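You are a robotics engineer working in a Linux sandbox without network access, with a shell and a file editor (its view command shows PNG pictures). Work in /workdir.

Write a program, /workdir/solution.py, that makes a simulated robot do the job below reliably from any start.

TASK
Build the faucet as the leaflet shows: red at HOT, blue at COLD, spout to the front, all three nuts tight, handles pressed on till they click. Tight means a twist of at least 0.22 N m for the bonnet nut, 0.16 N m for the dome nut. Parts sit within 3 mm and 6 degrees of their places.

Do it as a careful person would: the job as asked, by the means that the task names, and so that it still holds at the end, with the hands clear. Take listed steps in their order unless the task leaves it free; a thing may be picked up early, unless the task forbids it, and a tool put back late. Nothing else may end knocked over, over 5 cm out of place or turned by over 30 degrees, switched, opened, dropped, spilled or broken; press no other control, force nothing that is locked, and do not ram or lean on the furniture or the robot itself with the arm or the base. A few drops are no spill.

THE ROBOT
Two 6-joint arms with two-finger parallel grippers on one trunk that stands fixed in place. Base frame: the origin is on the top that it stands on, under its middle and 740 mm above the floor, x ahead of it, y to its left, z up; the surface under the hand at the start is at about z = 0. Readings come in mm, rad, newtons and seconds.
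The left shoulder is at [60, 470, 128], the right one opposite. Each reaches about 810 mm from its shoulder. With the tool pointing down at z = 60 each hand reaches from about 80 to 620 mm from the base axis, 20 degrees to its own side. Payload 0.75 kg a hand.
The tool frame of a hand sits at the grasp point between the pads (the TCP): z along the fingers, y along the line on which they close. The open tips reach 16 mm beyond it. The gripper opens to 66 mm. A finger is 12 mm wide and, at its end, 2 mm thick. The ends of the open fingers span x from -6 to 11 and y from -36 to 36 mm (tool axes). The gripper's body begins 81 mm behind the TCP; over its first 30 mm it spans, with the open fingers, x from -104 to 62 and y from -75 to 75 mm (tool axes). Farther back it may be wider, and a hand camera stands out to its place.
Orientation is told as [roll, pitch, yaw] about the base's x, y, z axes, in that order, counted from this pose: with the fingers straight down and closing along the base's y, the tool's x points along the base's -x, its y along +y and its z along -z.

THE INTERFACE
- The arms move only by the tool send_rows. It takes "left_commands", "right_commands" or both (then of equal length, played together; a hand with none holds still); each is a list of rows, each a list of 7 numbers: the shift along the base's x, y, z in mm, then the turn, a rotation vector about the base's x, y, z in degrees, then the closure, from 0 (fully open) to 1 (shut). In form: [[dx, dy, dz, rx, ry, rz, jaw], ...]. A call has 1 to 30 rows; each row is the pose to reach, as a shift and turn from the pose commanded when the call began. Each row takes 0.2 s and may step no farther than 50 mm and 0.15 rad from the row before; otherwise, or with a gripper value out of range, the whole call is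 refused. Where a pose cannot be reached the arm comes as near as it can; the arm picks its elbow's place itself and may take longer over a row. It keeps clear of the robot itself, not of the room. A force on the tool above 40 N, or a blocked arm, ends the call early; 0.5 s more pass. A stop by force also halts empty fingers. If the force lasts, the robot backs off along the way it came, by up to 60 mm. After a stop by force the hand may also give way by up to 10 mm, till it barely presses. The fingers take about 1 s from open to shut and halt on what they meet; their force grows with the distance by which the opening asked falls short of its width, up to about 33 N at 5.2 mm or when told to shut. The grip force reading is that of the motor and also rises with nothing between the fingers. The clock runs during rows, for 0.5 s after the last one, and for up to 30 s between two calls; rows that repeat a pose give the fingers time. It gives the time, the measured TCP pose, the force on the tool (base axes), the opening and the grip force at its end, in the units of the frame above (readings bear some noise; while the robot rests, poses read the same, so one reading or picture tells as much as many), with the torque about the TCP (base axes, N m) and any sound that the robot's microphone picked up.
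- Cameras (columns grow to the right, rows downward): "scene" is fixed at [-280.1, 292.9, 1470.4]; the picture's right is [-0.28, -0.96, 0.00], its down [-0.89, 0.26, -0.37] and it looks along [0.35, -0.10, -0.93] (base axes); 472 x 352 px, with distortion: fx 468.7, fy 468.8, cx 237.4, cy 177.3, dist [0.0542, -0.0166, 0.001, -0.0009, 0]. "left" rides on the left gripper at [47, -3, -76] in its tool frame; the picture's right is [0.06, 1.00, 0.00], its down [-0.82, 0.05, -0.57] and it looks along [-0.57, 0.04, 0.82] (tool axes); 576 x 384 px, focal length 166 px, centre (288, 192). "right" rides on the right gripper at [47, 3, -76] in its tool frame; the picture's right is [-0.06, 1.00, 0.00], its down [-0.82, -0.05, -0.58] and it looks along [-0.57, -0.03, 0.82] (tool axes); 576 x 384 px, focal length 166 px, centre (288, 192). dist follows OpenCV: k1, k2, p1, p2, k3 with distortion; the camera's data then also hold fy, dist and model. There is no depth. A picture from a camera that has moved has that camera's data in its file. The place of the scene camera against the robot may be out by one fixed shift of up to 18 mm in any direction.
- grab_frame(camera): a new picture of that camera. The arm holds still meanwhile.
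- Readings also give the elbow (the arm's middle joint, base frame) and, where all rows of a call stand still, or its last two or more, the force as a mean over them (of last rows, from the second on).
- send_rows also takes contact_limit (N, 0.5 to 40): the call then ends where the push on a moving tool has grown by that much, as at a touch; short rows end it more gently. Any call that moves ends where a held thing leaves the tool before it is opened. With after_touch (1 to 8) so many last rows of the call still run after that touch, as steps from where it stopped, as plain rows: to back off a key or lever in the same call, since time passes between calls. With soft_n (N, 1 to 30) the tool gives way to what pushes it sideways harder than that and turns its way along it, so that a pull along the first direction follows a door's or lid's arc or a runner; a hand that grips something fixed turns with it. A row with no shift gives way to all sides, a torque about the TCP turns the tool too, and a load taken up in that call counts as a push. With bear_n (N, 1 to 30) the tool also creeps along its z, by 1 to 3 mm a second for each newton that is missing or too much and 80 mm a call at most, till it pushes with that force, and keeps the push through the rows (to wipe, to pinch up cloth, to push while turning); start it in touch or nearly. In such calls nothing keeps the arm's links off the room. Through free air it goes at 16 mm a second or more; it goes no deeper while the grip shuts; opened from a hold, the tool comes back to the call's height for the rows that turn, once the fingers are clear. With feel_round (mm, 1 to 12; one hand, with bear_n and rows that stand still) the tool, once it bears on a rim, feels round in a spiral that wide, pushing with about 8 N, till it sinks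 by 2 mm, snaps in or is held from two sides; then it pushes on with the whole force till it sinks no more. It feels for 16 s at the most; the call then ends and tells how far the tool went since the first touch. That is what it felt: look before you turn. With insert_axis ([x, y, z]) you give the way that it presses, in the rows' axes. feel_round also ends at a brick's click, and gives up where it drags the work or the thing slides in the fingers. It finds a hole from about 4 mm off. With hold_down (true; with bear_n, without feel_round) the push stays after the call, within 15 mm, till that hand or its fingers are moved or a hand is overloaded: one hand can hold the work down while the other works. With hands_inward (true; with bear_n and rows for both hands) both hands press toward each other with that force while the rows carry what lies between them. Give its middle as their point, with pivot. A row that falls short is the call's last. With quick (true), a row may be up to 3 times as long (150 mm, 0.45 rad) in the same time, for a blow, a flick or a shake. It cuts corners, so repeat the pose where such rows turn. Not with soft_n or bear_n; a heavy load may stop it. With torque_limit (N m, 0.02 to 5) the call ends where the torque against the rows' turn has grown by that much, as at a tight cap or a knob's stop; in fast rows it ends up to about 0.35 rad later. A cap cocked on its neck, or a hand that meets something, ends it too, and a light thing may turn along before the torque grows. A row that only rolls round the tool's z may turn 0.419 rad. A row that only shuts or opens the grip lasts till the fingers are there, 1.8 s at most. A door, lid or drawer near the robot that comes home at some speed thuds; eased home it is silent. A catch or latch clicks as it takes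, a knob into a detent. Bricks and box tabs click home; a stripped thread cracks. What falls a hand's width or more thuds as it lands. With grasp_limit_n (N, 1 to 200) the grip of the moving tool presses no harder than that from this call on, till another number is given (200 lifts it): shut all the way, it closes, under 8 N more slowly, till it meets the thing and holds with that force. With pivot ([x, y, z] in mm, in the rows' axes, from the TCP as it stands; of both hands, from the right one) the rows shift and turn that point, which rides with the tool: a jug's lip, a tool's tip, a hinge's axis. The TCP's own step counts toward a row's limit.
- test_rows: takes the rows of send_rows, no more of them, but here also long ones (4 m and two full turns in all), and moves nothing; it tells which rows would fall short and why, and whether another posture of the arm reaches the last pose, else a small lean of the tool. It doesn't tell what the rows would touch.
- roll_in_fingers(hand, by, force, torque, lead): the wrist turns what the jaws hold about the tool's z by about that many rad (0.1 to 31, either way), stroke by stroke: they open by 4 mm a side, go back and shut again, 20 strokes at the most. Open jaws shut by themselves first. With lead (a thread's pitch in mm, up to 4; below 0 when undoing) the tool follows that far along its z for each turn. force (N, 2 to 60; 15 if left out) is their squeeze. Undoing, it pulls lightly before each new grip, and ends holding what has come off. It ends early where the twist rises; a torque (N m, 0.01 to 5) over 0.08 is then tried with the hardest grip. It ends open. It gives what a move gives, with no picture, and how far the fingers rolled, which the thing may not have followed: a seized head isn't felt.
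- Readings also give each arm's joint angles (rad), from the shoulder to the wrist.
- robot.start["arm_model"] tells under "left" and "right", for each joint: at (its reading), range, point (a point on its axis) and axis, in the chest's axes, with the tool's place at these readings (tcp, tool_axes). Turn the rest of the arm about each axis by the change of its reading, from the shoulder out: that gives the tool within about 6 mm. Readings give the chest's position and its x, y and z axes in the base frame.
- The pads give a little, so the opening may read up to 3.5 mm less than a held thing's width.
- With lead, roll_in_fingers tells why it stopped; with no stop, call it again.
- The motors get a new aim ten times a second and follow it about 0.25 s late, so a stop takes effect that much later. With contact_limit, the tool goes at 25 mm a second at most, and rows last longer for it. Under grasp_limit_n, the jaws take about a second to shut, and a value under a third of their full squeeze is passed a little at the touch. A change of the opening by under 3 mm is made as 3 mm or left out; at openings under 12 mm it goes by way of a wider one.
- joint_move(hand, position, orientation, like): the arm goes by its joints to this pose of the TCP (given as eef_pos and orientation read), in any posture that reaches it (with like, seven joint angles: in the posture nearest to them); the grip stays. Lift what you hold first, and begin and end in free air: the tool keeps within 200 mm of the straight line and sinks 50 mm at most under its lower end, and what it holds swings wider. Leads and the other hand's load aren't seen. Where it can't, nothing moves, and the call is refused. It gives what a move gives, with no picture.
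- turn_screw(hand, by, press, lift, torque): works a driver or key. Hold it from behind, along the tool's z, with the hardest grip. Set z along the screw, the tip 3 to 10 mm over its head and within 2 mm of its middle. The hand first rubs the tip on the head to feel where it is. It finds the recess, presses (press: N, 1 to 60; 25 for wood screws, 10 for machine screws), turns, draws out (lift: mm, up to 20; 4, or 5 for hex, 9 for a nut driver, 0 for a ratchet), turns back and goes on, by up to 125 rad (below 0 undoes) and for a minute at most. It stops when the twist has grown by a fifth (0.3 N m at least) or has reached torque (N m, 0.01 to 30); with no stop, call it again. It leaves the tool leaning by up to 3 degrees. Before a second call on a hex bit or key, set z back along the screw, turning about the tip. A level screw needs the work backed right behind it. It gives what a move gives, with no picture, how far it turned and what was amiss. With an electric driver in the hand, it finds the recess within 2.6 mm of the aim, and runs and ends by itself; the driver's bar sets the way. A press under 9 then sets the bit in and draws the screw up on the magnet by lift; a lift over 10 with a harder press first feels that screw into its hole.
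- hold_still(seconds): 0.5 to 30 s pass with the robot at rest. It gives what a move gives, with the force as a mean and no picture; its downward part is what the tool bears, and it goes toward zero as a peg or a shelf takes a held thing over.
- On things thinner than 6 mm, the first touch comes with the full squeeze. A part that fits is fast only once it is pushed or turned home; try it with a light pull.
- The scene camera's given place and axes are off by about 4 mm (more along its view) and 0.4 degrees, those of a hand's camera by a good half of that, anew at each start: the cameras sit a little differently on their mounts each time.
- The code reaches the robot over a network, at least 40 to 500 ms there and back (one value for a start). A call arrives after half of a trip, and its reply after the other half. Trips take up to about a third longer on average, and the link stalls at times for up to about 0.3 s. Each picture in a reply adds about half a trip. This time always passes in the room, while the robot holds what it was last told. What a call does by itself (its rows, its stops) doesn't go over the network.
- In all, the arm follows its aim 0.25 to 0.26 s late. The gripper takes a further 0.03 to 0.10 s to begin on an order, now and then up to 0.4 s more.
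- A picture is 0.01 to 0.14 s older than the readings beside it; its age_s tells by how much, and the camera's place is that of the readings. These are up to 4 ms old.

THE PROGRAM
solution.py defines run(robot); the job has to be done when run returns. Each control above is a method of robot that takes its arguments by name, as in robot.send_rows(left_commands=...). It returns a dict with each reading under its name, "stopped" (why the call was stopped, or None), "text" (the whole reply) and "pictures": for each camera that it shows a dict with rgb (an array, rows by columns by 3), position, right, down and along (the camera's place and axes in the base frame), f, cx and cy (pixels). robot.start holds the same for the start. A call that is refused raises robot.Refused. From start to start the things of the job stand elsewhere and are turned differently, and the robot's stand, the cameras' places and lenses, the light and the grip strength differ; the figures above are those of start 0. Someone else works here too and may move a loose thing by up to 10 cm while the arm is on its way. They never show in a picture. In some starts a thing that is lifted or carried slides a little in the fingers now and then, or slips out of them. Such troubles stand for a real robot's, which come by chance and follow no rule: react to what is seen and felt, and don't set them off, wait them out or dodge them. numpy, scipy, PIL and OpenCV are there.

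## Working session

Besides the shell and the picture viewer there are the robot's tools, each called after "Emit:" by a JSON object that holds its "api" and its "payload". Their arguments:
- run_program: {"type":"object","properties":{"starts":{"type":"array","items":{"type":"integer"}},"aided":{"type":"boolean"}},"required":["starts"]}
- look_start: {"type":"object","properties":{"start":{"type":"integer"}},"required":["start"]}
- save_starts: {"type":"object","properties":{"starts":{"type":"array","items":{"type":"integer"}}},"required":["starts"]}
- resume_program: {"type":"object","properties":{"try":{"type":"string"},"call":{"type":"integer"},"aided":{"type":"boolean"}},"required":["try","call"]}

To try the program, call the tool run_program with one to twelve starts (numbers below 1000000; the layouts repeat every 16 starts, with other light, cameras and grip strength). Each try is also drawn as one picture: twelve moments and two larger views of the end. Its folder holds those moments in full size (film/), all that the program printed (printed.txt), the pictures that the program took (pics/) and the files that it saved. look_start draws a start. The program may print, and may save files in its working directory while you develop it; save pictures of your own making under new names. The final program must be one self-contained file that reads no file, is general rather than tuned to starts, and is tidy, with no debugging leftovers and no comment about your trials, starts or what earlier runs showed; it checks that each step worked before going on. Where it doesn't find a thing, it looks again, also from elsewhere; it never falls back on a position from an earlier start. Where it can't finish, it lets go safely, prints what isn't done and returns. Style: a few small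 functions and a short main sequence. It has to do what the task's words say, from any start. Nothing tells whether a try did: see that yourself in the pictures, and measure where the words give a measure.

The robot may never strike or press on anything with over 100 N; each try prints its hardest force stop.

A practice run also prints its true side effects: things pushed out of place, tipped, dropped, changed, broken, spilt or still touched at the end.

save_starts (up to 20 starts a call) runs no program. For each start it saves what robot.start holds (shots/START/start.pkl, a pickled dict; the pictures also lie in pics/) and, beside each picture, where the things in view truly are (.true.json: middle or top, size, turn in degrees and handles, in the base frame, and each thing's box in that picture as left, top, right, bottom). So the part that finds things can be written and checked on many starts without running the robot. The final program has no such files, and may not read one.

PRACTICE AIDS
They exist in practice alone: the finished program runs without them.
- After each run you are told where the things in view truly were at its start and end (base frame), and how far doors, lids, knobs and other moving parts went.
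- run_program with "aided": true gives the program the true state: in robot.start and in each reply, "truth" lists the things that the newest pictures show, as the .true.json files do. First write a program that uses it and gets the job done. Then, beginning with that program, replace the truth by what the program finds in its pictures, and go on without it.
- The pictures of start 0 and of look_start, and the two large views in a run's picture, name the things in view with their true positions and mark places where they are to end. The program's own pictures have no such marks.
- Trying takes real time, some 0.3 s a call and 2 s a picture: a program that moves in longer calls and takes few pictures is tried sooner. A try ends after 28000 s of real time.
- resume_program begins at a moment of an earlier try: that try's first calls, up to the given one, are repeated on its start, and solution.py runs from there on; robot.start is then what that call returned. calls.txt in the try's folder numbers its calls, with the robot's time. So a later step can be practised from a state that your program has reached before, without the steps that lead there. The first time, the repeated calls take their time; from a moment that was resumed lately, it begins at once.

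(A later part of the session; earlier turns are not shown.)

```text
#692 lower: [299.7  48.2 126. ] miss [0.1 0.1 0.4] F [ 5.7 13.8  0.3] Tz -0.03 q6 -2.59 gap 26.6
#693 lower: [299.9  48.  124.4] miss [ 0.3 -0.1  1.8] F [ 5.1 11.1  1.9] Tz -0.03 q6 -2.59 gap 26.6
#694 lower: [300.1  48.  122.3] miss [ 0.5 -0.1  2.7] F [4.5 8.6 0.5] Tz -0.02 q6 -2.59 gap 26.6
#695 lower: [299.8  47.8 119.8] miss [ 0.2 -0.3  4.2] F [ 5.4 12.3  0.4] Tz -0.03 q6 -2.59 gap 26.6
#696 base: base [314.9 150.9   0.4] tilt 0 yaw -97.4 score 0.72/0.86 true-seen [  2.1   0.1 -19.9] foot 0 tilt 0 yaw -98
#696 held: cold handle [300.3  49.8 100.8] tilt 0 yaw 82.6 score 0.82/0.88 hand [-2.2  0.1 19.1] true-seen [ 2.6  0.2 -1.8] foot 95 tilt 6 yaw -98
#696 offset: [-1.4 -0.4  8.5]
#703 base: base [315.8 152.    0.4] tilt 0 yaw -97.5 score 0.70/0.88 true-seen [  1.2  -1.  -19.9] foot 0 tilt 0 yaw -98
#703 inspect: cold handle [302.4  51.6  94.5] tilt 0 yaw 175.8 score 0.80/0.90 true-seen [ 1.6 -1.7 -1.5] foot 93 tilt 0 yaw -94
#709 press: [303.   48.5 139.4] miss [-0.7 -0.6 -1.1] F [ 0.6 -0.9  2.7] Tz 0.00 q6 0.00 gap 4.2
#710 press: [303.1  49.1 136. ] miss [-0.6  0.  -1.5] F [ 1.5 -0.8  2.6] Tz -0.02 q6 0.00 gap 4.2
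#711 press: [302.9  48.7 134.9] miss [-0.8 -0.4  0.4] F [ 1.3 -4.7 11.3] Tz -0.04 q6 0.00 gap 3.8
#712 press: [302.9  48.6 134.9] miss [-0.8 -0.5  3.3] F [ 1.5 -3.  13.2] Tz 0.01 q6 0.00 gap 3.8
#713 press: [302.8  48.6 134.8] miss [-0.9 -0.5  6.3] F [-1.3  2.4 14.6] Tz -0.05 q6 0.00 gap 3.8
#714 press: [302.8  48.7 134.8] miss [-0.9 -0.4  9.3] F [-0.5  1.5 18.3] Tz 0.01 q6 0.00 gap 3.8
#715 press: [302.8  48.7 134.8] miss [-1.  -0.4 12.3] F [-3.8  5.6 19.3] Tz 0.00 q6 0.00 gap 3.8
#716 press: [302.8  48.8 134.7] miss [-1.  -0.3 15.2] F [-1.5  4.1 21.3] Tz 0.03 q6 0.00 gap 3.8
#717 press: [302.8  48.8 134.7] miss [-1.  -0.3 18.2] F [-2.2  4.6 27.2] Tz 0.02 q6 0.00 gap 3.8
#718  !! heard: snap
#718 press: [302.5  49.  133.8] miss [-1.3 -0.1 20.3] F [-2.8  5.3 28.7] Tz -0.03 q6 0.00 gap 3.8
#721 base: base [315.8 151.8   0.4] tilt 0 yaw -97.6 score 0.71/0.88 true-seen [  1.2  -0.8 -19.9] foot 0 tilt 0 yaw -98
#721 inspect: cold handle [302.4  51.1  92.5] tilt 0 yaw 175.1 score 0.80/0.91 true-seen [ 1.6 -1.1 -0.5] foot 92 tilt 0 yaw -95
#723 base: base [316.4 152.6   0.2] tilt 0 yaw -97.4 score 0.64/0.93 true-seen [  0.6  -1.6 -19.7] foot 0 tilt 0 yaw -98
#723 inspect: spout [316.1 152.6  68.6] tilt 1 yaw 173.2 score 0.61/0.93 true-seen [ 0.8 -0.1  1.7] foot 63 tilt 2 yaw -98
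The faucet is built.
peak MB 275 cpu 158

start 38: the program ran to its end; ended at 861 s after 438 calls; force stops 0; side effects: none; picture: runs/019_start38/film.png
truly, at the start (base frame, mm): faucet base middle [396.0, 167.0, 63.0], turned 75.0 degrees; hot cartridge middle [461.0, 406.0, 36.0], turned -142.0 degrees; bell cover middle [210.0, 148.0, 14.0], turned -140.0 degrees; cold cartridge middle [176.0, 330.0, 24.0], turned 126.0 degrees; bell cover middle [113.0, 46.0, 14.0], turned -121.0 degrees; bearing ring middle [255.0, 443.0, 22.0], turned -99.0 degrees; swivel spout middle [364.0, 502.0, 57.0], turned -99.0 degrees; bonnet nut middle [233.0, 47.0, 8.0], turned -86.0 degrees; hot handle middle [469.0, -187.0, 13.0], turned -48.0 degrees; bonnet nut middle [199.0, -175.0, 8.0], turned -66.0 degrees; cold handle middle [311.0, -94.0, 13.0], turned 176.0 degrees; dome nut middle [522.0, -94.0, 11.0], turned -127.0 degrees; small-parts cup middle [389.0, -380.0, 50.0], turned -92.0 degrees; mesh lid middle [409.0, -473.0, 13.0], turned -87.0 degrees; slotted lid middle [409.0, -563.0, 13.0], turned -88.0 degrees; cutlery cup middle [249.0, -380.0, 50.0], turned -88.0 degrees
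truly, at the end (base frame, mm): faucet base middle [391.0, 170.0, 63.0], turned 76.0 degrees; hot cartridge middle [367.0, 71.0, 84.0], turned -168.0 degrees; bell cover middle [368.0, 70.0, 74.0], turned 132.0 degrees; cold cartridge middle [415.0, 269.0, 84.0], turned 24.0 degrees; bell cover middle [113.0, 46.0, 14.0], turned -121.0 degrees; bearing ring middle [255.0, 443.0, 22.0], turned -99.0 degrees; swivel spout middle [364.0, 502.0, 57.0], turned -99.0 degrees; hot handle middle [469.0, -187.0, 13.0], turned -48.0 degrees; bonnet nut middle [415.0, 269.0, 74.0], turned 32.0 degrees; cold handle middle [311.0, -94.0, 13.0], turned 176.0 degrees; dome nut middle [522.0, -94.0, 11.0], turned -127.0 degrees; small-parts cup middle [389.0, -380.0, 50.0], turned -92.0 degrees; cutlery cup middle [249.0, -380.0, 50.0], turned -88.0 degrees; faucet parts board middle [349.0, 464.0, 25.0], turned -99.0 degrees; mesh lid middle [409.0, -473.0, 13.0], turned -87.0 degrees; cutlery cup middle [389.0, -282.0, 50.0], turned -93.0 degrees
 -19.7] foot 0 tilt 0 yaw 76
#357 inspect: bonnet nut [416.  274.9  65.8] tilt 0 yaw -13.5 score 0.80/0.72 true-seen [-1.  -5.9  0.2] foot 66 tilt 0 yaw 32

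#357 move: bell cover left cost 4.3 at [210.8 153.5  25.1] to [368.7  76.7  60.2] tilts 0 0 cpu 79
#360 loose: bell cover [210.3 154.    1.3] tilt 0 yaw 0.0 score 0.76/0.93 true-seen [-0.3 -6.  -1.3] foot 0 tilt 0 yaw -140
#362 loose: bell cover [210.7 154.4   2. ] tilt 0 yaw 0.0 score 0.75/0.94 true-seen [-0.7 -6.4 -2. ] foot 0 tilt 0 yaw -140
#368 shut: [209.7 155.4  25.6] miss [-1.   1.  -1.4] F [ 0.7 -1.5  6.9] Tz -0.08 q6 2.54 gap 43.0
#370 held: bell cover [213.  151.9  56.7] tilt 1 yaw -0.2 score 0.63/0.88 hand [ 1.7  0.  23.5] true-seen [-0.9 -7.  -1.7] foot 54 tilt 1 yaw -140
#373 base: base [391.8 175.7   0.7] tilt 0 yaw 76.2 score 0.67/0.80 true-seen [ -0.8  -5.7 -20.2] foot 0 tilt 0 yaw 76
#373 held: bell cover [372.8  73.4 121.5] tilt 1 yaw -88.5 score 0.68/0.92 hand [ 2.  -0.  22.8] true-seen [-1.6 -6.5 -2.5] foot 119 tilt 1 yaw 132
#373 offset: [ 5.2 -3.7 60.8]
#381 base: base [392.2 176.    0.3] tilt 0 yaw 76.4 score 0.65/0.85 true-seen [ -1.2  -6.  -19.8] foot 0 tilt 0 yaw 76
#381 held: bell cover [367.8  76.9  79.2] tilt 0 yaw -88.3 score 0.76/0.93 hand [ 2.1 -0.  23.9] true-seen [-0.8 -7.  -1.2] foot 77 tilt 1 yaw 132
#381 offset: [-0.5 -0.3 18.9]
#382 lower: [368.1  79.6  95.2] miss [-1.1  0.6 -3. ] F [-4.   4.1 -1. ] Tz 0.03 q6 -1.98 gap 43.0
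#383 lower: [369.2  80.2  91.5] miss [ 0.   1.2 -3.7] F [-3.1  2.8 -0.6] Tz 0.04 q6 -1.98 gap 43.0
#384 lower: [368.4  79.8  88.4] miss [-0.8  0.8 -3.8] F [ 2.1 -3.   1.4] Tz -0.03 q6 -1.99 gap 43.0
#385 lower: [368.5  79.6  87. ] miss [-0.7  0.6 -2.2] F [ 1.9 -1.8  1.7] Tz -0.04 q6 -1.98 gap 43.0
#386 lower: [369.4  78.7  85.3] miss [ 0.2 -0.3  1.1] F [-0.8  1.2  7.6] Tz -0.05 q6 -1.97 gap 42.7
#387 base: base [392.2 175.7   0.4] tilt 0 yaw 76.4 score 0.65/0.83 true-seen [ -1.2  -5.7 -19.9] foot 0 tilt 0 yaw 76
#387 held: bell cover [367.8  75.8  61.7] tilt 3 yaw -88.8 score 0.83/0.79 hand [ 3.4 -0.1 23.2] true-seen [-1.1 -5.5 -1.7] foot 60 tilt 0 yaw 132
#387 offset: [-0.5 -1.2  1.3]
#392 base: base [392.1 176.1   0.1] tilt 0 yaw 76.1 score 0.63/0.83 true-seen [ -1.1  -6.1 -19.6] foot 0 tilt 0 yaw 76
#392 inspect: bell cover [368.2  77.1  61. ] tilt 1 yaw -13.9 score 0.60/0.78 true-seen [-0.3 -7.  -1. ] foot 60 tilt 0 yaw 132
Mishap with the bell cover: it is not on its place
Not done: the bell cover is nowhere to be seen
peak MB 301 cpu 89

start 39: the program ran to its end; ended at 833 s after 392 calls; force stops 0; side effects: none; picture: runs/019_start39/film.png
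truly, at the start (base frame, mm): faucet base middle [340.0, 119.0, 63.0], turned 96.0 degrees; hot cartridge middle [343.0, 510.0, 24.0], turned 21.0 degrees; bell cover middle [463.0, 8.0, 14.0], turned -2.0 degrees; cold cartridge middle [420.0, 353.0, 36.0], turned -153.0 degrees; bell cover middle [220.0, 45.0, 14.0], turned -107.0 degrees; bearing ring middle [226.0, 366.0, 22.0], turned -91.0 degrees; swivel spout middle [327.0, 439.0, 57.0], turned -91.0 degrees; bonnet nut middle [151.0, -8.0, 8.0], turned -99.0 degrees; hot handle middle [349.0, -213.0, 13.0], turned -104.0 degrees; bonnet nut middle [160.0, -86.0, 8.0], turned 32.0 degrees; cold handle middle [433.0, -144.0, 13.0], turned 0.0 degrees; dome nut middle [514.0, -186.0, 11.0], turned -94.0 degrees; small-parts cup middle [389.0, -430.0, 50.0], turned -92.0 degrees; mesh lid middle [409.0, -523.0, 13.0], turned -87.0 degrees; cutlery cup middle [389.0, -332.0, 50.0], turned -93.0 degrees; cutlery cup middle [249.0, -430.0, 50.0], turned -88.0 degrees
truly, at the end (base frame, mm): faucet base middle [334.0, 120.0, 63.0], turned 95.0 degrees; hot cartridge middle [344.0, 18.0, 84.0], turned -134.0 degrees; bell cover middle [463.0, 8.0, 14.0], turned -2.0 degrees; cold cartridge middle [325.0, 221.0, 84.0], turned 20.0 degrees; bell cover middle [344.0, 19.0, 74.0], turned 156.0 degrees; bearing ring middle [226.0, 366.0, 22.0], turned -91.0 degrees; swivel spout middle [327.0, 439.0, 57.0], turned -91.0 degrees; hot handle middle [349.0, -213.0, 13.0], turned -104.0 degrees; bonnet nut middle [325.0, 221.0, 74.0], turned -64.0 degrees; cold handle middle [433.0, -144.0, 13.0], turned 0.0 degrees; dome nut middle [514.0, -186.0, 11.0], turned -94.0 degrees; small-parts cup middle [389.0, -430.0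, 50.0], turned -92.0 degrees; cutlery cup middle [249.0, -430.0, 50.0], turned -88.0 degrees; cutlery cup middle [389.0, -332.0, 50.0], turned -93.0 degrees; faucet parts board middle [317.0, 399.0, 25.0], turned -91.0 degrees; cutlery cup middle [249.0, -332.0, 50.0], turned -89.0 degrees
4.3 -17.9] foot 0 tilt 0 yaw 95
#310 inspect: bonnet nut [323.8 225.3  63.9] tilt 0 yaw 6.7 score 0.81/0.79 true-seen [ 1.2 -4.3  2.1] foot 66 tilt 0 yaw -64

#310 move: bell cover left cost 4.4 at [222.9  50.8  25.1] to [347.5  23.4  58.4] tilts 0 0 cpu 74
#312 loose: bell cover [224.5  47.2   0.3] tilt 0 yaw 0.0 score 0.77/1.00 true-seen [-4.5 -2.2 -0.3] foot 0 tilt 0 yaw -107
#314 loose: bell cover [224.8  47.4   0.1] tilt 0 yaw 0.0 score 0.71/0.99 true-seen [-4.8 -2.4 -0.1] foot 0 tilt 0 yaw -107
#320 shut: [225.   46.8  23. ] miss [ 0.2 -0.6 -2.1] F [-0.6  1.3  4.9] Tz 0.05 q6 1.95 gap 41.9
#322 held: bell cover [224.8  45.6  50.4] tilt 0 yaw 0.2 score 0.66/0.94 hand [-2.   0.1 24.3] true-seen [-3.8 -1.5  1.6] foot 52 tilt 0 yaw -107
#325 base: base [335.7 125.5  -2.1] tilt 0 yaw 96.8 score 0.69/0.80 true-seen [ -1.7  -5.5 -17.4] foot 0 tilt 0 yaw 95
#325 held: bell cover [353.4  20.7 112.7] tilt 2 yaw -97.1 score 0.76/0.86 hand [-2.   0.  24.9] true-seen [-4.2 -5.4  2.3] foot 114 tilt 2 yaw 156
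#325 offset: [ 5.7 -3.9 54.9]
#334 base: base [335.8 124.9  -1.7] tilt 0 yaw 96.8 score 0.68/0.84 true-seen [ -1.8  -4.9 -17.8] foot 0 tilt 0 yaw 95
#334 held: bell cover [348.7  24.4  78.1] tilt 0 yaw -97.8 score 0.74/0.88 hand [-1.5 -0.  24.2] true-seen [-3.7 -4.4  0.9] foot 79 tilt 0 yaw 156
#334 offset: [ 0.9  0.3 19.8]
#335 lower: [346.8  21.7  93.3] miss [-0.9 -0.8 -3.2] F [0.2 0.3 0.4] Tz 0.01 q6 -2.43 gap 41.9
#336 lower: [347.9  21.3  92.8] miss [ 0.2 -1.2 -0.6] F [  7.3 -11.5  -0.5] Tz -0.01 q6 -2.43 gap 41.9
#337 lower: [348.6  21.7  91.4] miss [ 0.9 -0.7  0.9] F [ 5.5 -9.8 -0.2] Tz -0.03 q6 -2.43 gap 41.9
#338 lower: [348.4  21.7  88.3] miss [ 0.7 -0.7  0.9] F [  6.  -11.4  -0.6] Tz 0.00 q6 -2.43 gap 41.9
#339 lower: [347.7  23.   83.2] miss [-0.   0.5  0.8] F [  7.2 -12.3  -1.1] Tz 0.00 q6 -2.43 gap 41.9
#340 base: base [336.  124.7  -1.6] tilt 0 yaw 96.8 score 0.65/0.85 true-seen [ -2.   -4.7 -17.9] foot 0 tilt 0 yaw 95
#340 held: bell cover [348.6  24.6  59.6] tilt 0 yaw -97.7 score 0.85/0.64 hand [-1.9 -0.  24.1] true-seen [-4.5 -5.5  1.4] foot 61 tilt 0 yaw 156
#340 offset: [0.6 0.8 1.2]
#345 base: base [336.3 125.1  -2.2] tilt 0 yaw 96.8 score 0.79/0.91 true-seen [ -2.3  -5.1 -17.3] foot 0 tilt 0 yaw 95
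#345 inspect: bell cover [347.9  24.4  59.9] tilt 1 yaw 6.8 score 0.75/0.49 true-seen [-3.8 -5.4  0.1] foot 60 tilt 0 yaw 156
Mishap with the bell cover: it is not on its place
Not done: the bell cover is nowhere to be seen
peak MB 305 cpu 88

start 41: the program ran to its end; ended at 2148 s after 1252 calls; force stops 27, the hardest at 45 N; side effects: none; picture: runs/019_start41/film.png
truly, at the start (base frame, mm): faucet base middle [396.0, 156.0, 63.0], turned -90.0 degrees; hot cartridge middle [170.0, 259.0, 24.0], turned -16.0 degrees; bell cover middle [248.0, 126.0, 14.0], turned 74.0 degrees; cold cartridge middle [306.0, 300.0, 9.0], turned -53.0 degrees; bell cover middle [138.0, 87.0, 14.0], turned 77.0 degrees; bearing ring middle [247.0, 386.0, 22.0], turned -88.0 degrees; swivel spout middle [344.0, 464.0, 57.0], turned -88.0 degrees; bonnet nut middle [285.0, 39.0, 8.0], turned -173.0 degrees; hot handle middle [418.0, -160.0, 13.0], turned -84.0 degrees; bonnet nut middle [224.0, -112.0, 8.0], turned 22.0 degrees; cold handle middle [335.0, -90.0, 13.0], turned -12.0 degrees; dome nut middle [588.0, -73.0, 11.0], turned -105.0 degrees; small-parts cup middle [389.0, -380.0, 50.0], turned -92.0 degrees; mesh lid middle [409.0, -473.0, 13.0], turned -87.0 degrees; slotted lid middle [409.0, -563.0, 13.0], turned -88.0 degrees; cutlery cup middle [249.0, -380.0, 50.0], turned -88.0 degrees
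truly, at the end (base frame, mm): faucet base middle [387.0, 158.0, 63.0], turned -91.0 degrees; bell cover middle [389.0, 260.0, 74.0], turned 148.0 degrees; cold cartridge middle [384.0, 56.0, 84.0], turned 147.0 degrees; bell cover middle [384.0, 56.0, 74.0], turned 149.0 degrees; swivel spout middle [295.0, 164.0, 113.0], turned -94.0 degrees; hot handle middle [389.0, 259.0, 105.0], turned -90.0 degrees; cold handle middle [335.0, -90.0, 13.0], turned -12.0 degrees; dome nut middle [387.0, 158.0, 125.0], turned 133.0 degrees; small-parts cup middle [389.0, -380.0, 50.0], turned -92.0 degrees; cutlery cup middle [249.0, -380.0, 50.0], turned -88.0 degrees; faucet parts board middle [334.0, 425.0, 25.0], turned -89.0 degrees; mesh lid middle [409.0, -473.0, 13.0], turned -87.0 degrees; cutlery cup middle [389.0, -282.0, 50.0], turned -93.0 degrees; cutlery cup middle [249.0, -282.0, 50.0], turned -89.0 degrees; slotted lid middle [409.0, -563.0, 13.0], turned -88.0 degrees; carrier frame middle [259.0, -600.0, 18.0], turned -90.0 degrees
, the hardest at 45 N
#1234  !! stops so far: 26, the hardest at 45 N
#1235 base: base [379.2 158.   -0.4] tilt 0 yaw -91.9 score 0.72/0.89 true-seen [  6.8   0.  -19.1] foot 0 tilt 0 yaw -91
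#1235 inspect: hot handle [382.8 259.5  92.3] tilt 0 yaw 178.6 score 0.76/0.89 true-seen [ 6.1 -0.5 -0.3] foot 92 tilt 0 yaw -90
#1236  !! stops so far: 26, the hardest at 45 N
#1237  !! stops so far: 26, the hardest at 45 N
#1238  !! stops so far: 26, the hardest at 45 N
#1239  !! stops so far: 26, the hardest at 45 N
#1240  !! stops so far: 26, the hardest at 45 N
#1240 press: [383.1 263.2 140.3] miss [-0.6  1.5  1.9] F [ 5.6 -3.4  1.2] Tz -0.02 q6 -1.62 gap 5.4
#1241  !! stops so far: 26, the hardest at 45 N
#1241 press: [382.9 263.  135.9] miss [-0.8  1.3  0.5] F [-0.1 -0.3  1.4] Tz -0.02 q6 -1.62 gap 5.4
#1242  !! stops so far: 26, the hardest at 45 N
#1242 press: [383.4 262.6 132.8] miss [-0.3  0.9  0.4] F [-0.9  0.2  4.4] Tz -0.07 q6 -1.62 gap 5.6
#1243  !! stops so far: 26, the hardest at 45 N
#1243 press: [383.7 262.4 132.7] miss [-0.   0.7  3.3] F [-0.4 -0.6 12.3] Tz -0.05 q6 -1.62 gap 6.2
#1244  !! stops so far: 26, the hardest at 45 N
#1244 press: [383.8 262.4 132.7] miss [0.1 0.7 6.3] F [-2.   1.1 14.8] Tz -0.07 q6 -1.62 gap 6.4
#1245  !! stops so far: 26, the hardest at 45 N
#1245 press: [383.7 262.3 132.6] miss [-0.   0.7  9.3] F [-1.3  2.2 18.5] Tz -0.08 q6 -1.62 gap 6.4
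#1246  !! stops so far: 26, the hardest at 45 N
#1246 press: [383.8 262.2 132.5] miss [ 0.   0.5 12.2] F [-3.3  3.6 21.9] Tz -0.04 q6 -1.62 gap 6.7
#1247  !! stops so far: 26, the hardest at 45 N
#1247 press: [384.  262.  132.7] miss [ 0.3  0.3 15.3] F [-5.2  4.1 28.5] Tz -0.09 q6 -1.62 gap 7.4
#1248  !! stops so far: 26, the hardest at 45 N
#1248 press: [384.  262.  132.6] miss [ 0.3  0.3 18.2] F [-5.4  5.6 32.6] Tz -0.14 q6 -1.62 gap 7.4
#1249  !! stops so far: 26, the hardest at 45 N
#1249 press: [384.2 261.8 132.5] miss [ 0.5  0.2 21.2] F [-7.1  5.8 36.7] Tz -0.13 q6 -1.62 gap 7.8
#1250  !! stops so far: 27, the hardest at 45 N stopped in row 2 (left hand): the force on the tool passed its limit at 42 N (the readings are from after the stop); the commanded pose is now the measured one
#1250 press: [384.6 261.9 133.1] miss [0. 0. 0.] F [-0.6  0.2  1.3] Tz 0.01 q6 -1.61 gap 8.0
#1251  !! stops so far: 27, the hardest at 45 N
Mishap with the hot handle: it does not go home
Not done: the hot handle could not be fitted
#1252  !! stops so far: 27, the hardest at 45 N
peak MB 273 cpu 168

start 46: the program ran to its end; ended at 862 s after 339 calls; force stops 0; side effects: none; picture: runs/019_start46/film.png
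truly, at the start (base frame, mm): faucet base middle [274.0, 179.0, 63.0], turned 97.0 degrees; hot cartridge middle [403.0, 135.0, 24.0], turned 82.0 degrees; bell cover middle [503.0, -188.0, 14.0], turned 121.0 degrees; cold cartridge middle [491.0, 420.0, 16.0], turned -82.0 degrees; bell cover middle [406.0, 53.0, 14.0], turned -23.0 degrees; bearing ring middle [236.0, 405.0, 22.0], turned -86.0 degrees; swivel spout middle [330.0, 486.0, 57.0], turned -86.0 degrees; bonnet nut middle [233.0, -94.0, 8.0], turned -68.0 degrees; hot handle middle [360.0, -178.0, 13.0], turned -74.0 degrees; bonnet nut middle [220.0, -206.0, 8.0], turned 40.0 degrees; cold handle middle [362.0, -61.0, 13.0], turned -9.0 degrees; dome nut middle [501.0, -77.0, 11.0], turned -88.0 degrees; small-parts cup middle [389.0, -380.0, 50.0], turned -92.0 degrees; mesh lid middle [409.0, -473.0, 13.0], turned -87.0 degrees; slotted lid middle [409.0, -563.0, 13.0], turned -88.0 degrees; cutlery cup middle [249.0, -380.0, 50.0], turned -88.0 degrees
truly, at the end (base frame, mm): faucet base middle [271.0, 179.0, 63.0], turned 96.0 degrees; hot cartridge middle [281.0, 78.0, 84.0], turned -45.0 degrees; bell cover middle [503.0, -188.0, 14.0], turned 121.0 degrees; cold cartridge middle [261.0, 281.0, 84.0], turned -91.0 degrees; bell cover middle [406.0, 53.0, 14.0], turned -23.0 degrees; bearing ring middle [236.0, 405.0, 22.0], turned -86.0 degrees; swivel spout middle [330.0, 486.0, 57.0], turned -86.0 degrees; bonnet nut middle [281.0, 78.0, 74.0], turned 62.0 degrees; hot handle middle [360.0, -178.0, 13.0], turned -74.0 degrees; bonnet nut middle [159.0, -1.0, 8.0], turned 10.0 degrees; cold handle middle [362.0, -61.0, 13.0], turned -9.0 degrees; dome nut middle [501.0, -77.0, 11.0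], turned -88.0 degrees; small-parts cup middle [389.0, -380.0, 50.0], turned -92.0 degrees; cutlery cup middle [249.0, -380.0, 50.0], turned -88.0 degrees; faucet parts board middle [323.0, 445.0, 25.0], turned -86.0 degrees; mesh lid middle [409.0, -473.0, 13.0], turned -87.0 degrees
254 shut: [ 219.3 -206.    21. ] miss [-0.1 -0.2 -0.3] F [1.7 2.3 4.9] Tz -0.04 q6 2.86 gap 33.1
#256 held: bonnet nut [ 218.6 -204.7   52.6] tilt 0 yaw 0.1 score 0.87/0.94 hand [ 0.6  0.  21.1] true-seen [ 0.4 -0.3  0.4] foot 53 tilt 0 yaw 40
#260 held: bonnet nut [159.    0.1  37.6] tilt 1 yaw -29.6 score 0.89/0.61 hand [ 1.1 -0.1 20.5] true-seen [-0.  -0.2 -0.6] foot 37 tilt 0 yaw 10
#264 set down: [159.6  -1.2  21.3] miss [ 0.3 -0.3  2.8] F [-0.3 -6.3  7.7] Tz -0.03 q6 -2.56 gap 33.1

#267 move: bonnet nut left cost 4.9 at [160.4  -0.4  21. ] to [260.1 278.9  64.7] tilts 0 0 cpu 171
#271 loose: bonnet nut [158.9  -3.   -0.1] tilt 0 yaw 0.0 score 0.90/0.48 true-seen [0.1 2.  0.1] foot 0 tilt 0 yaw 10
Mishap with the bonnet nut: it is no longer where it was

#279 move: bonnet nut left cost 4.8 at [159.   -1.6  21.1] to [260.1 278.9  64.7] tilts 0 0 cpu 173
#282 loose: bonnet nut [159.   -2.7  -0.2] tilt 0 yaw 0.0 score 0.90/0.50 true-seen [0.  1.7 0.2] foot 0 tilt 0 yaw 10
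Mishap with the bonnet nut: it is no longer where it was

#290 move: bonnet nut left cost 4.8 at [159.2  -1.6  21.1] to [260.1 278.9  64.7] tilts 0 0 cpu 175
#293 loose: bonnet nut [158.9  -2.8   0. ] tilt 0 yaw 0.0 score 0.88/0.48 true-seen [ 0.1  1.8 -0. ] foot 0 tilt 0 yaw 10
Mishap with the bonnet nut: it is no longer where it was

#301 move: bonnet nut left cost 4.8 at [159.   -1.4  21.1] to [260.1 278.9  64.7] tilts 0 0 cpu 178
#304 loose: bonnet nut [158.6  -2.6  -0. ] tilt 0 yaw 0.0 score 0.89/0.51 true-seen [0.4 1.6 0. ] foot 0 tilt 0 yaw 10
Mishap with the bonnet nut: it is no longer where it was

#312 move: bonnet nut left cost 4.8 at [159.1  -1.9  21.1] to [260.1 278.9  64.7] tilts 0 0 cpu 180
#315 loose: bonnet nut [158.7  -2.6  -0.3] tilt 0 yaw 0.0 score 0.90/0.47 true-seen [0.3 1.6 0.3] foot 0 tilt 0 yaw 10
Mishap with the bonnet nut: it is no longer where it was

#323 move: bonnet nut left cost 4.8 at [159.1  -1.4  21.1] to [260.1 278.9  64.7] tilts 0 0 cpu 183
#326 loose: bonnet nut [158.7  -2.8  -0.2] tilt 0 yaw 0.0 score 0.90/0.47 true-seen [0.4 1.8 0.2] foot 0 tilt 0 yaw 10
Mishap with the bonnet nut: it is no longer where it was

#334 move: bonnet nut left cost 4.8 at [159.1  -1.7  21.1] to [260.1 278.9  64.7] tilts 0 0 cpu 185
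#337 loose: bonnet nut [158.9  -2.9  -0.3] tilt 0 yaw 0.0 score 0.90/0.48 true-seen [0.1 1.9 0.3] foot 0 tilt 0 yaw 10
Mishap with the bonnet nut: it is no longer where it was
Not done: the bonnet nut could not be fitted
peak MB 275 cpu 186

start 47: the program ran to its end; ended at 573 s after 297 calls; force stops 0; side effects: none; picture: runs/019_start47/film.png
truly, at the start (base frame, mm): faucet base middle [222.0, 56.0, 63.0], turned -179.0 degrees; hot cartridge middle [348.0, 210.0, 24.0], turned 17.0 degrees; bell cover middle [431.0, 147.0, 14.0], turned -153.0 degrees; cold cartridge middle [210.0, 485.0, 36.0], turned -12.0 degrees; bell cover middle [79.0, -88.0, 14.0], turned -142.0 degrees; bearing ring middle [254.0, 390.0, 22.0], turned -90.0 degrees; swivel spout middle [326.0, 580.0, 16.0], turned -161.0 degrees; bonnet nut middle [237.0, -48.0, 8.0], turned 165.0 degrees; hot handle middle [458.0, -185.0, 13.0], turned -75.0 degrees; bonnet nut middle [243.0, -196.0, 8.0], turned -97.0 degrees; cold handle middle [370.0, -66.0, 13.0], turned -45.0 degrees; dome nut middle [550.0, -135.0, 11.0], turned -61.0 degrees; small-parts cup middle [389.0, -380.0, 50.0], turned -92.0 degrees; mesh lid middle [409.0, -473.0, 13.0], turned -87.0 degrees; slotted lid middle [409.0, -563.0, 13.0], turned -88.0 degrees; cutlery cup middle [249.0, -380.0, 50.0], turned -88.0 degrees
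truly, at the end (base frame, mm): faucet base middle [222.0, 56.0, 63.0], turned -179.0 degrees; hot cartridge middle [324.0, 58.0, 84.0], turned 130.0 degrees; bell cover middle [431.0, 147.0, 14.0], turned -153.0 degrees; cold cartridge middle [121.0, 56.0, 84.0], turned -26.0 degrees; bell cover middle [79.0, -88.0, 14.0], turned -142.0 degrees; bearing ring middle [254.0, 390.0, 22.0], turned -90.0 degrees; swivel spout middle [326.0, 580.0, 16.0], turned -161.0 degrees; bonnet nut middle [324.0, 58.0, 79.0], turned 90.0 degrees; hot handle middle [458.0, -185.0, 13.0], turned -75.0 degrees; bonnet nut middle [243.0, -196.0, 8.0], turned -97.0 degrees; cold handle middle [370.0, -66.0, 13.0], turned -45.0 degrees; dome nut middle [550.0, -135.0, 11.0], turned -61.0 degrees; small-parts cup middle [389.0, -380.0, 50.0], turned -92.0 degrees; cutlery cup middle [249.0, -380.0, 50.0], turned -88.0 degrees; faucet parts board middle [344.0, 425.0, 25.0], turned -90.0 degrees; mesh lid middle [409.0, -473.0, 13.0], turned -87.0 degrees
 cost 4.9 at [237.2 -47.   21.1] to [324.3  57.3  65.6] tilts 0 0 cpu 73
#224 loose: bonnet nut [237.8 -46.7  -0.5] tilt 0 yaw 0.0 score 0.80/0.92 true-seen [-0.8 -1.3  0.5] foot 0 tilt 0 yaw 165
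#226 loose: bonnet nut [237.5 -46.6  -1. ] tilt 0 yaw 0.0 score 0.80/0.91 true-seen [-0.5 -1.4  1. ] foot 0 tilt 0 yaw 165
#232 shut: [236.3 -45.9  20. ] miss [-1.2  0.7 -0.1] F [-3.   9.9  1.9] Tz 0.00 q6 0.32 gap 32.2
#234 held: bonnet nut [238.9 -46.3  45.1] tilt 0 yaw -0.4 score 0.78/0.96 hand [-1.5 -0.  24.3] true-seen [0.  0.3 1.9] foot 46 tilt 3 yaw 165
#236 base: base [222.7  56.2  -0.3] tilt 0 yaw -179.4 score 0.67/0.77 true-seen [ -0.7  -0.2 -19.2] foot 0 tilt 0 yaw -179
#236 held: bonnet nut [326.   57.5 125.6] tilt 0 yaw -74.9 score 0.79/0.58 hand [-1.9  0.  25.3] true-seen [1.1 0.5 2.4] foot 128 tilt 2 yaw 90
#236 offset: [ 1.7  0.2 59.9]
#239 base: base [222.6  56.6  -0.1] tilt 0 yaw -179.4 score 0.67/0.81 true-seen [ -0.6  -0.6 -19.4] foot 0 tilt 0 yaw -179
#239 held: bonnet nut [323.9  57.4  86.2] tilt 0 yaw -74.6 score 0.79/0.88 hand [-2.5  0.1 26.5] true-seen [ 2.1 -0.4  3.8] foot 90 tilt 2 yaw 91
#239 offset: [-0.3 -0.3 20.3]
#240 lower: [325.5  57.7 111. ] miss [-1.1 -0.7 -0.4] F [ 0.  -0.6  1.3] Tz 0.00 q6 1.87 gap 32.2
#241 lower: [326.2  58.2 108.7] miss [-0.4 -0.2  0.2] F [ 2.4 -2.   3.1] Tz -0.01 q6 1.87 gap 32.2
#242 lower: [326.4  57.8 107.7] miss [-0.2 -0.6  2.2] F [ 2.1 -2.3  2.2] Tz 0.04 q6 1.87 gap 32.2
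#243 lower: [328.1  59.  103.6] miss [1.5 0.6 1.1] F [ 0.4 -0.9  1.1] Tz 0.00 q6 1.87 gap 32.2
#244 lower: [328.   58.6 101.1] miss [1.4 0.2 3.6] F [ 1.5 -1.2  8.9] Tz 0.01 q6 1.87 gap 32.2
#245 rock: [324.4  59.2  98. ] miss [-2.2  0.8  0.5] F [  6.6 -10.3   0. ] Tz 0.02 q6 1.87 gap 32.2
#246 lower: [325.5  58.6  94.3] miss [-1.1  0.2  1.8] F [ 0.2 -2.7  7. ] Tz 0.05 q6 1.88 gap 32.2
#247 base: base [223.   56.7  -0.1] tilt 0 yaw -179.3 score 0.64/0.84 true-seen [ -1.   -0.7 -19.4] foot 0 tilt 0 yaw -179
#247 held: bonnet nut [324.1  58.2  69.5] tilt 0 yaw -75.1 score 0.77/0.88 hand [-2.1 -0.  24.6] true-seen [-0.1 -0.2  2.5] foot 70 tilt 6 yaw 90
#247 offset: [-0.5  0.4  3.6]
#252 base: base [222.   56.3  -0.1] tilt 0 yaw -179.2 score 0.64/0.77 true-seen [  0.   -0.3 -19.4] foot 0 tilt 0 yaw -179
#252 inspect: bonnet nut [323.4  57.7  70.6] tilt 0 yaw 90.8 score 0.68/0.43 true-seen [0.5 0.3 0.4] foot 71 tilt 0 yaw 90
Mishap with the bonnet nut: it is not on its place
Not done: the bonnet nut is nowhere to be seen
peak MB 288 cpu 81

start 33: the program ran to its end; ended at 1423 s after 753 calls; force stops 0; side effects: none; picture: runs/019_start33/film.png
truly, at the start (base frame, mm): faucet base middle [352.0, 167.0, 63.0], turned -91.0 degrees; hot cartridge middle [255.0, 241.0, 24.0], turned 83.0 degrees; bell cover middle [242.0, 2.0, 14.0], turned 92.0 degrees; cold cartridge middle [444.0, 239.0, 24.0], turned -21.0 degrees; bell cover middle [140.0, 77.0, 14.0], turned 10.0 degrees; bearing ring middle [257.0, 459.0, 22.0], turned -105.0 degrees; swivel spout middle [373.0, 505.0, 57.0], turned -105.0 degrees; bonnet nut middle [148.0, -31.0, 8.0], turned -44.0 degrees; hot handle middle [483.0, -163.0, 13.0], turned -54.0 degrees; bonnet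 nut middle [221.0, -146.0, 8.0], turned -113.0 degrees; cold handle middle [328.0, -91.0, 13.0], turned -2.0 degrees; dome nut middle [478.0, -29.0, 11.0], turned -105.0 degrees; small-parts cup middle [389.0, -380.0, 50.0], turned -92.0 degrees; mesh lid middle [409.0, -473.0, 13.0], turned -87.0 degrees; slotted lid middle [409.0, -563.0, 13.0], turned -88.0 degrees; cutlery cup middle [249.0, -380.0, 50.0], turned -88.0 degrees
truly, at the end (base frame, mm): faucet base middle [348.0, 168.0, 63.0], turned -92.0 degrees; bell cover middle [343.0, 68.0, 74.0], turned -45.0 degrees; bell cover middle [351.0, 270.0, 74.0], turned -157.0 degrees; bearing ring middle [349.0, 168.0, 68.0], turned 118.0 degrees; swivel spout middle [256.0, 172.0, 113.0], turned -92.0 degrees; hot handle middle [352.0, 270.0, 105.0], turned -92.0 degrees; cold handle middle [344.0, 67.0, 105.0], turned -92.0 degrees; dome nut middle [348.0, 168.0, 125.0], turned 160.0 degrees; small-parts cup middle [389.0, -380.0, 50.0], turned -92.0 degrees; cutlery cup middle [249.0, -380.0, 50.0], turned -88.0 degrees; faucet parts board middle [352.0, 470.0, 25.0], turned -106.0 degrees; cutlery cup middle [389.0, -282.0, 50.0], turned -93.0 degrees; mesh lid middle [409.0, -473.0, 13.0], turned -87.0 degrees; cutlery cup middle [249.0, -282.0, 50.0], turned -89.0 degrees; slotted lid middle [409.0, -563.0, 13.0], turned -88.0 degrees; carrier frame middle [259.0, -600.0, 18.0], turned -90.0 degrees
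04 q6 -1.56 gap 25.7
#723 lower: [348.9  67.4 128.3] miss [-0.5  0.5  1.3] F [ 2.4 -2.1  2.3] Tz -0.06 q6 -1.56 gap 25.7
#724 lower: [349.1  67.3 124.8] miss [-0.2  0.4  0.8] F [ 1.6 -2.5  1.8] Tz -0.05 q6 -1.56 gap 25.7
#725 lower: [349.3  67.2 122.9] miss [-0.   0.3  2.9] F [ 0.4 -2.2  2.2] Tz -0.01 q6 -1.55 gap 25.7
#726 lower: [349.4  67.3 119.5] miss [0.1 0.4 3.5] F [ 2.1 -1.4  5.3] Tz -0.04 q6 -1.55 gap 25.7
#727 base: base [350.6 165.9  -0.1] tilt 0 yaw -92.4 score 0.82/0.71 true-seen [ -2.6   2.1 -19.4] foot 0 tilt 0 yaw -92
#727 held: cold handle [346.4  64.3  95.4] tilt 0 yaw 88.0 score 0.84/0.94 hand [-2.2  0.  24.4] true-seen [-2.4  2.6 -1.4] foot 93 tilt 2 yaw -92
#727 offset: [ 0.  -0.   3.6]
#732 base: base [350.7 165.6  -0.1] tilt 0 yaw -92.4 score 0.74/0.80 true-seen [ -2.7   2.4 -19.4] foot 0 tilt 0 yaw -92
#732 inspect: cold handle [346.3  64.6  92.8] tilt 0 yaw 177.9 score 0.79/0.94 true-seen [-2.3  2.3  0.2] foot 93 tilt 0 yaw -92
#738 press: [348.1  65.4 135.3] miss [-0.6  0.1 -3.4] F [ 3.4 -5.4  1.9] Tz -0.03 q6 -1.47 gap 4.2
#739 press: [349.5  66.2 134.4] miss [ 0.8  0.9 -1.3] F [ 4.  -5.2  6.2] Tz 0.03 q6 -1.48 gap 4.2
#740 press: [349.5  65.9 134.4] miss [0.8 0.6 1.6] F [ 5.2 -5.4  9.6] Tz -0.01 q6 -1.48 gap 4.2
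#741 press: [349.6  65.7 134.4] miss [0.9 0.4 4.6] F [ 4.9 -3.5 10.7] Tz 0.00 q6 -1.48 gap 4.4
#742 press: [349.5  65.7 134.3] miss [0.8 0.4 7.5] F [ 1.9 -0.7 11.3] Tz -0.04 q6 -1.47 gap 4.4
#743 press: [349.5  65.7 134.3] miss [ 0.8  0.4 10.6] F [ 3.  -2.3 16. ] Tz 0.03 q6 -1.47 gap 4.8
#744 press: [349.6  65.6 134.6] miss [ 0.9  0.3 13.9] F [ 0.6  2.1 17.1] Tz -0.02 q6 -1.47 gap 4.9
#745 press: [349.6  65.6 134.7] miss [ 0.9  0.3 16.9] F [ 0.7  0.  18.7] Tz -0.01 q6 -1.47 gap 4.9
#746 press: [349.6  65.6 134.6] miss [ 0.9  0.3 19.8] F [-0.5  2.4 21. ] Tz -0.01 q6 -1.47 gap 5.1
#747  !! heard: snap
#747 press: [349.7  65.8 133.6] miss [ 1.   0.5 21.8] F [-1.7  3.6 24.6] Tz -0.02 q6 -1.47 gap 5.4
#750 base: base [350.7 165.5   0.1] tilt 0 yaw -92.4 score 0.76/0.81 true-seen [ -2.7   2.5 -19.6] foot 0 tilt 0 yaw -92
#750 inspect: cold handle [345.8  63.9  93. ] tilt 0 yaw 178.1 score 0.79/0.94 true-seen [-1.7  3.1 -1. ] foot 92 tilt 0 yaw -92
#752 base: base [350.3 165.9   0.3] tilt 0 yaw -92.3 score 0.71/0.84 true-seen [ -2.3   2.1 -19.8] foot 0 tilt 0 yaw -92
#752 inspect: spout [350.8 166.2  71.4] tilt 0 yaw 178.3 score 0.59/0.94 true-seen [-4.   3.2 -2.7] foot 63 tilt 2 yaw -92
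The faucet is built.
peak MB 273 cpu 112

start 40: the program ran to its end; ended at 671 s after 322 calls; force stops 0; side effects: none; picture: runs/019_start40/film.png
truly, at the start (base frame, mm): faucet base middle [373.0, 169.0, 63.0], turned -91.0 degrees; hot cartridge middle [472.0, 110.0, 24.0], turned -72.0 degrees; bell cover middle [219.0, 49.0, 14.0], turned 135.0 degrees; cold cartridge middle [476.0, 222.0, 24.0], turned 76.0 degrees; bell cover middle [635.0, -152.0, 14.0], turned -39.0 degrees; bearing ring middle [239.0, 439.0, 22.0], turned -96.0 degrees; swivel spout middle [345.0, 504.0, 57.0], turned -96.0 degrees; bonnet nut middle [295.0, -39.0, 8.0], turned -116.0 degrees; hot handle middle [330.0, -170.0, 13.0], turned -96.0 degrees; bonnet nut middle [171.0, -144.0, 8.0], turned -84.0 degrees; cold handle middle [381.0, -69.0, 13.0], turned -39.0 degrees; dome nut middle [471.0, -94.0, 11.0], turned -81.0 degrees; small-parts cup middle [389.0, -380.0, 50.0], turned -92.0 degrees; mesh lid middle [409.0, -473.0, 13.0], turned -87.0 degrees; slotted lid middle [409.0, -563.0, 13.0], turned -88.0 degrees; cutlery cup middle [249.0, -380.0, 50.0], turned -88.0 degrees
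truly, at the end (base frame, mm): faucet base middle [356.0, 172.0, 63.0], turned -95.0 degrees; hot cartridge middle [365.0, 274.0, 84.0], turned -2.0 degrees; bell cover middle [219.0, 49.0, 14.0], turned 135.0 degrees; cold cartridge middle [347.0, 71.0, 84.0], turned -34.0 degrees; bell cover middle [635.0, -152.0, 14.0], turned -39.0 degrees; bearing ring middle [239.0, 439.0, 22.0], turned -96.0 degrees; swivel spout middle [345.0, 504.0, 57.0], turned -96.0 degrees; bonnet nut middle [365.0, 273.0, 74.0], turned -86.0 degrees; hot handle middle [330.0, -170.0, 13.0], turned -96.0 degrees; bonnet nut middle [347.0, 71.0, 74.0], turned -26.0 degrees; cold handle middle [381.0, -69.0, 13.0], turned -39.0 degrees; dome nut middle [471.0, -94.0, 11.0], turned -81.0 degrees; small-parts cup middle [389.0, -380.0, 50.0], turned -92.0 degrees; cutlery cup middle [249.0, -380.0, 50.0], turned -88.0 degrees; faucet parts board middle [332.0, 465.0, 25.0], turned -96.0 degrees; mesh lid middle [409.0, -473.0, 13.0], turned -87.0 degrees
6 169.9  -0.7] tilt 0 yaw -89.3 score 0.70/0.82 true-seen [ -0.6   0.1 -18.8] foot 0 tilt 0 yaw -89
#225 stroke grip: [370.7  69.2  85.3] miss [-0.2  0.9 -1.5] F [ 1.8 -1.5  0.3] Tz 0.01 q6 -2.85 gap 33.0
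#227 stroke: [365.8  68.5  84.4] miss [-5.1  0.2 -2.4] F [-0.3 -0.1 -0.3] Tz 0.04 q6 2.84 gap 33.0 5.69
#232 base: base [367.  170.3  -0.1] tilt 0 yaw -90.5 score 0.64/0.82 true-seen [ -1.   -0.3 -19.4] foot 0 tilt 0 yaw -91
#234 stroke grip: [364.9  69.   87. ] miss [-1.1  0.3 -0.4] F [-0.9 -0.4 -3.3] Tz -0.02 q6 -2.85 gap 33.0
#239 stroke: [362.1  69.2  85.5] miss [-3.9  0.5 -1.9] F [-0.8  1.6 -0.2] Tz 0.03 q6 2.84 gap 32.8 11.39
#244 base: base [364.3 171.   -0.2] tilt 0 yaw -91.6 score 0.63/0.82 true-seen [ -0.3   0.  -19.3] foot 0 tilt 0 yaw -92
#246 stroke grip: [361.4  70.4  87.5] miss [-0.   1.   0.2] F [ 0.4 -1.6 -1.4] Tz 0.01 q6 -2.85 gap 32.8
#250 stroke: [357.9  69.8  86.9] miss [-3.5  0.4 -0.4] F [-5.7  7.2  0.3] Tz 0.08 q6 2.84 gap 32.2 17.08
#255 base: base [362.6 171.6  -0.3] tilt 0 yaw -92.6 score 0.65/0.83 true-seen [ -0.6  -0.6 -19.2] foot 0 tilt 0 yaw -93
#260 stroke grip: [357.8  71.3  85.4] miss [-0.2  1.2 -1.8] F [-2.7  2.2  4. ] Tz 0.05 q6 -2.85 gap 32.5
#261  !! stopped in row 19 (left hand): the torque grew by the amount asked; the commanded pose is now the measured one
#262 wind: [358.4  71.4  85.4] miss [ 0.   0.  -0.1] F [ 7.7 -9.   0.4] Tz 0.07 q6 -1.95 gap 32.5
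#263 wind: [358.4  71.5  85.4] miss [ 0.   0.1 -0.1] F [ 5.6 -7.  -3.4] Tz 0.04 q6 -1.93 gap 32.5
#264 wind: [358.4  71.5  85.4] miss [ 0.   0.1 -0.2] F [  7.7 -10.   -0.8] Tz 0.05 q6 -1.92 gap 32.5
#266  !! stopped in row 6 (left hand): the torque grew by the amount asked; the commanded pose is now the measured one
#267 wind: [349.5  69.8  85.2] miss [-0.1  0.2  0. ] F [ 6.4 -8.8 -1.3] Tz 0.13 q6 -0.20 gap 32.5
#268 wind: [349.5  69.8  85.2] miss [-0.1  0.2  0. ] F [ 3.7 -5.7 -6.2] Tz 0.25 q6 -0.19 gap 32.5
#269 wind: [349.4  69.8  85.2] miss [-0.2  0.2  0. ] F [ 1.  -2.8 -6.9] Tz 0.39 q6 -0.18 gap 32.5
#269 stroke: [349.4  69.8  85.2] miss [-0.2  0.2  0. ] F [ 1.  -2.8 -6.9] Tz 0.39 q6 -0.18 gap 32.5 19.74
#276 base: base [358.9 172.6  -0.4] tilt 0 yaw -93.0 score 0.64/0.81 true-seen [ -2.9  -0.6 -19.1] foot 0 tilt 0 yaw -95
#276 inspect: bonnet nut [353.4  71.1  65.2] tilt 0 yaw 177.0 score 0.50/0.55 true-seen [-6.5 -0.1  0.8] foot 66 tilt 0 yaw -26
Mishap with the bonnet nut: it is not on its place
Not done: the bonnet nut is nowhere to be seen
peak MB 272 cpu 72

start 42: the program ran to its end; ended at 1139 s after 507 calls; force stops 0; side effects: none; picture: runs/019_start42/film.png
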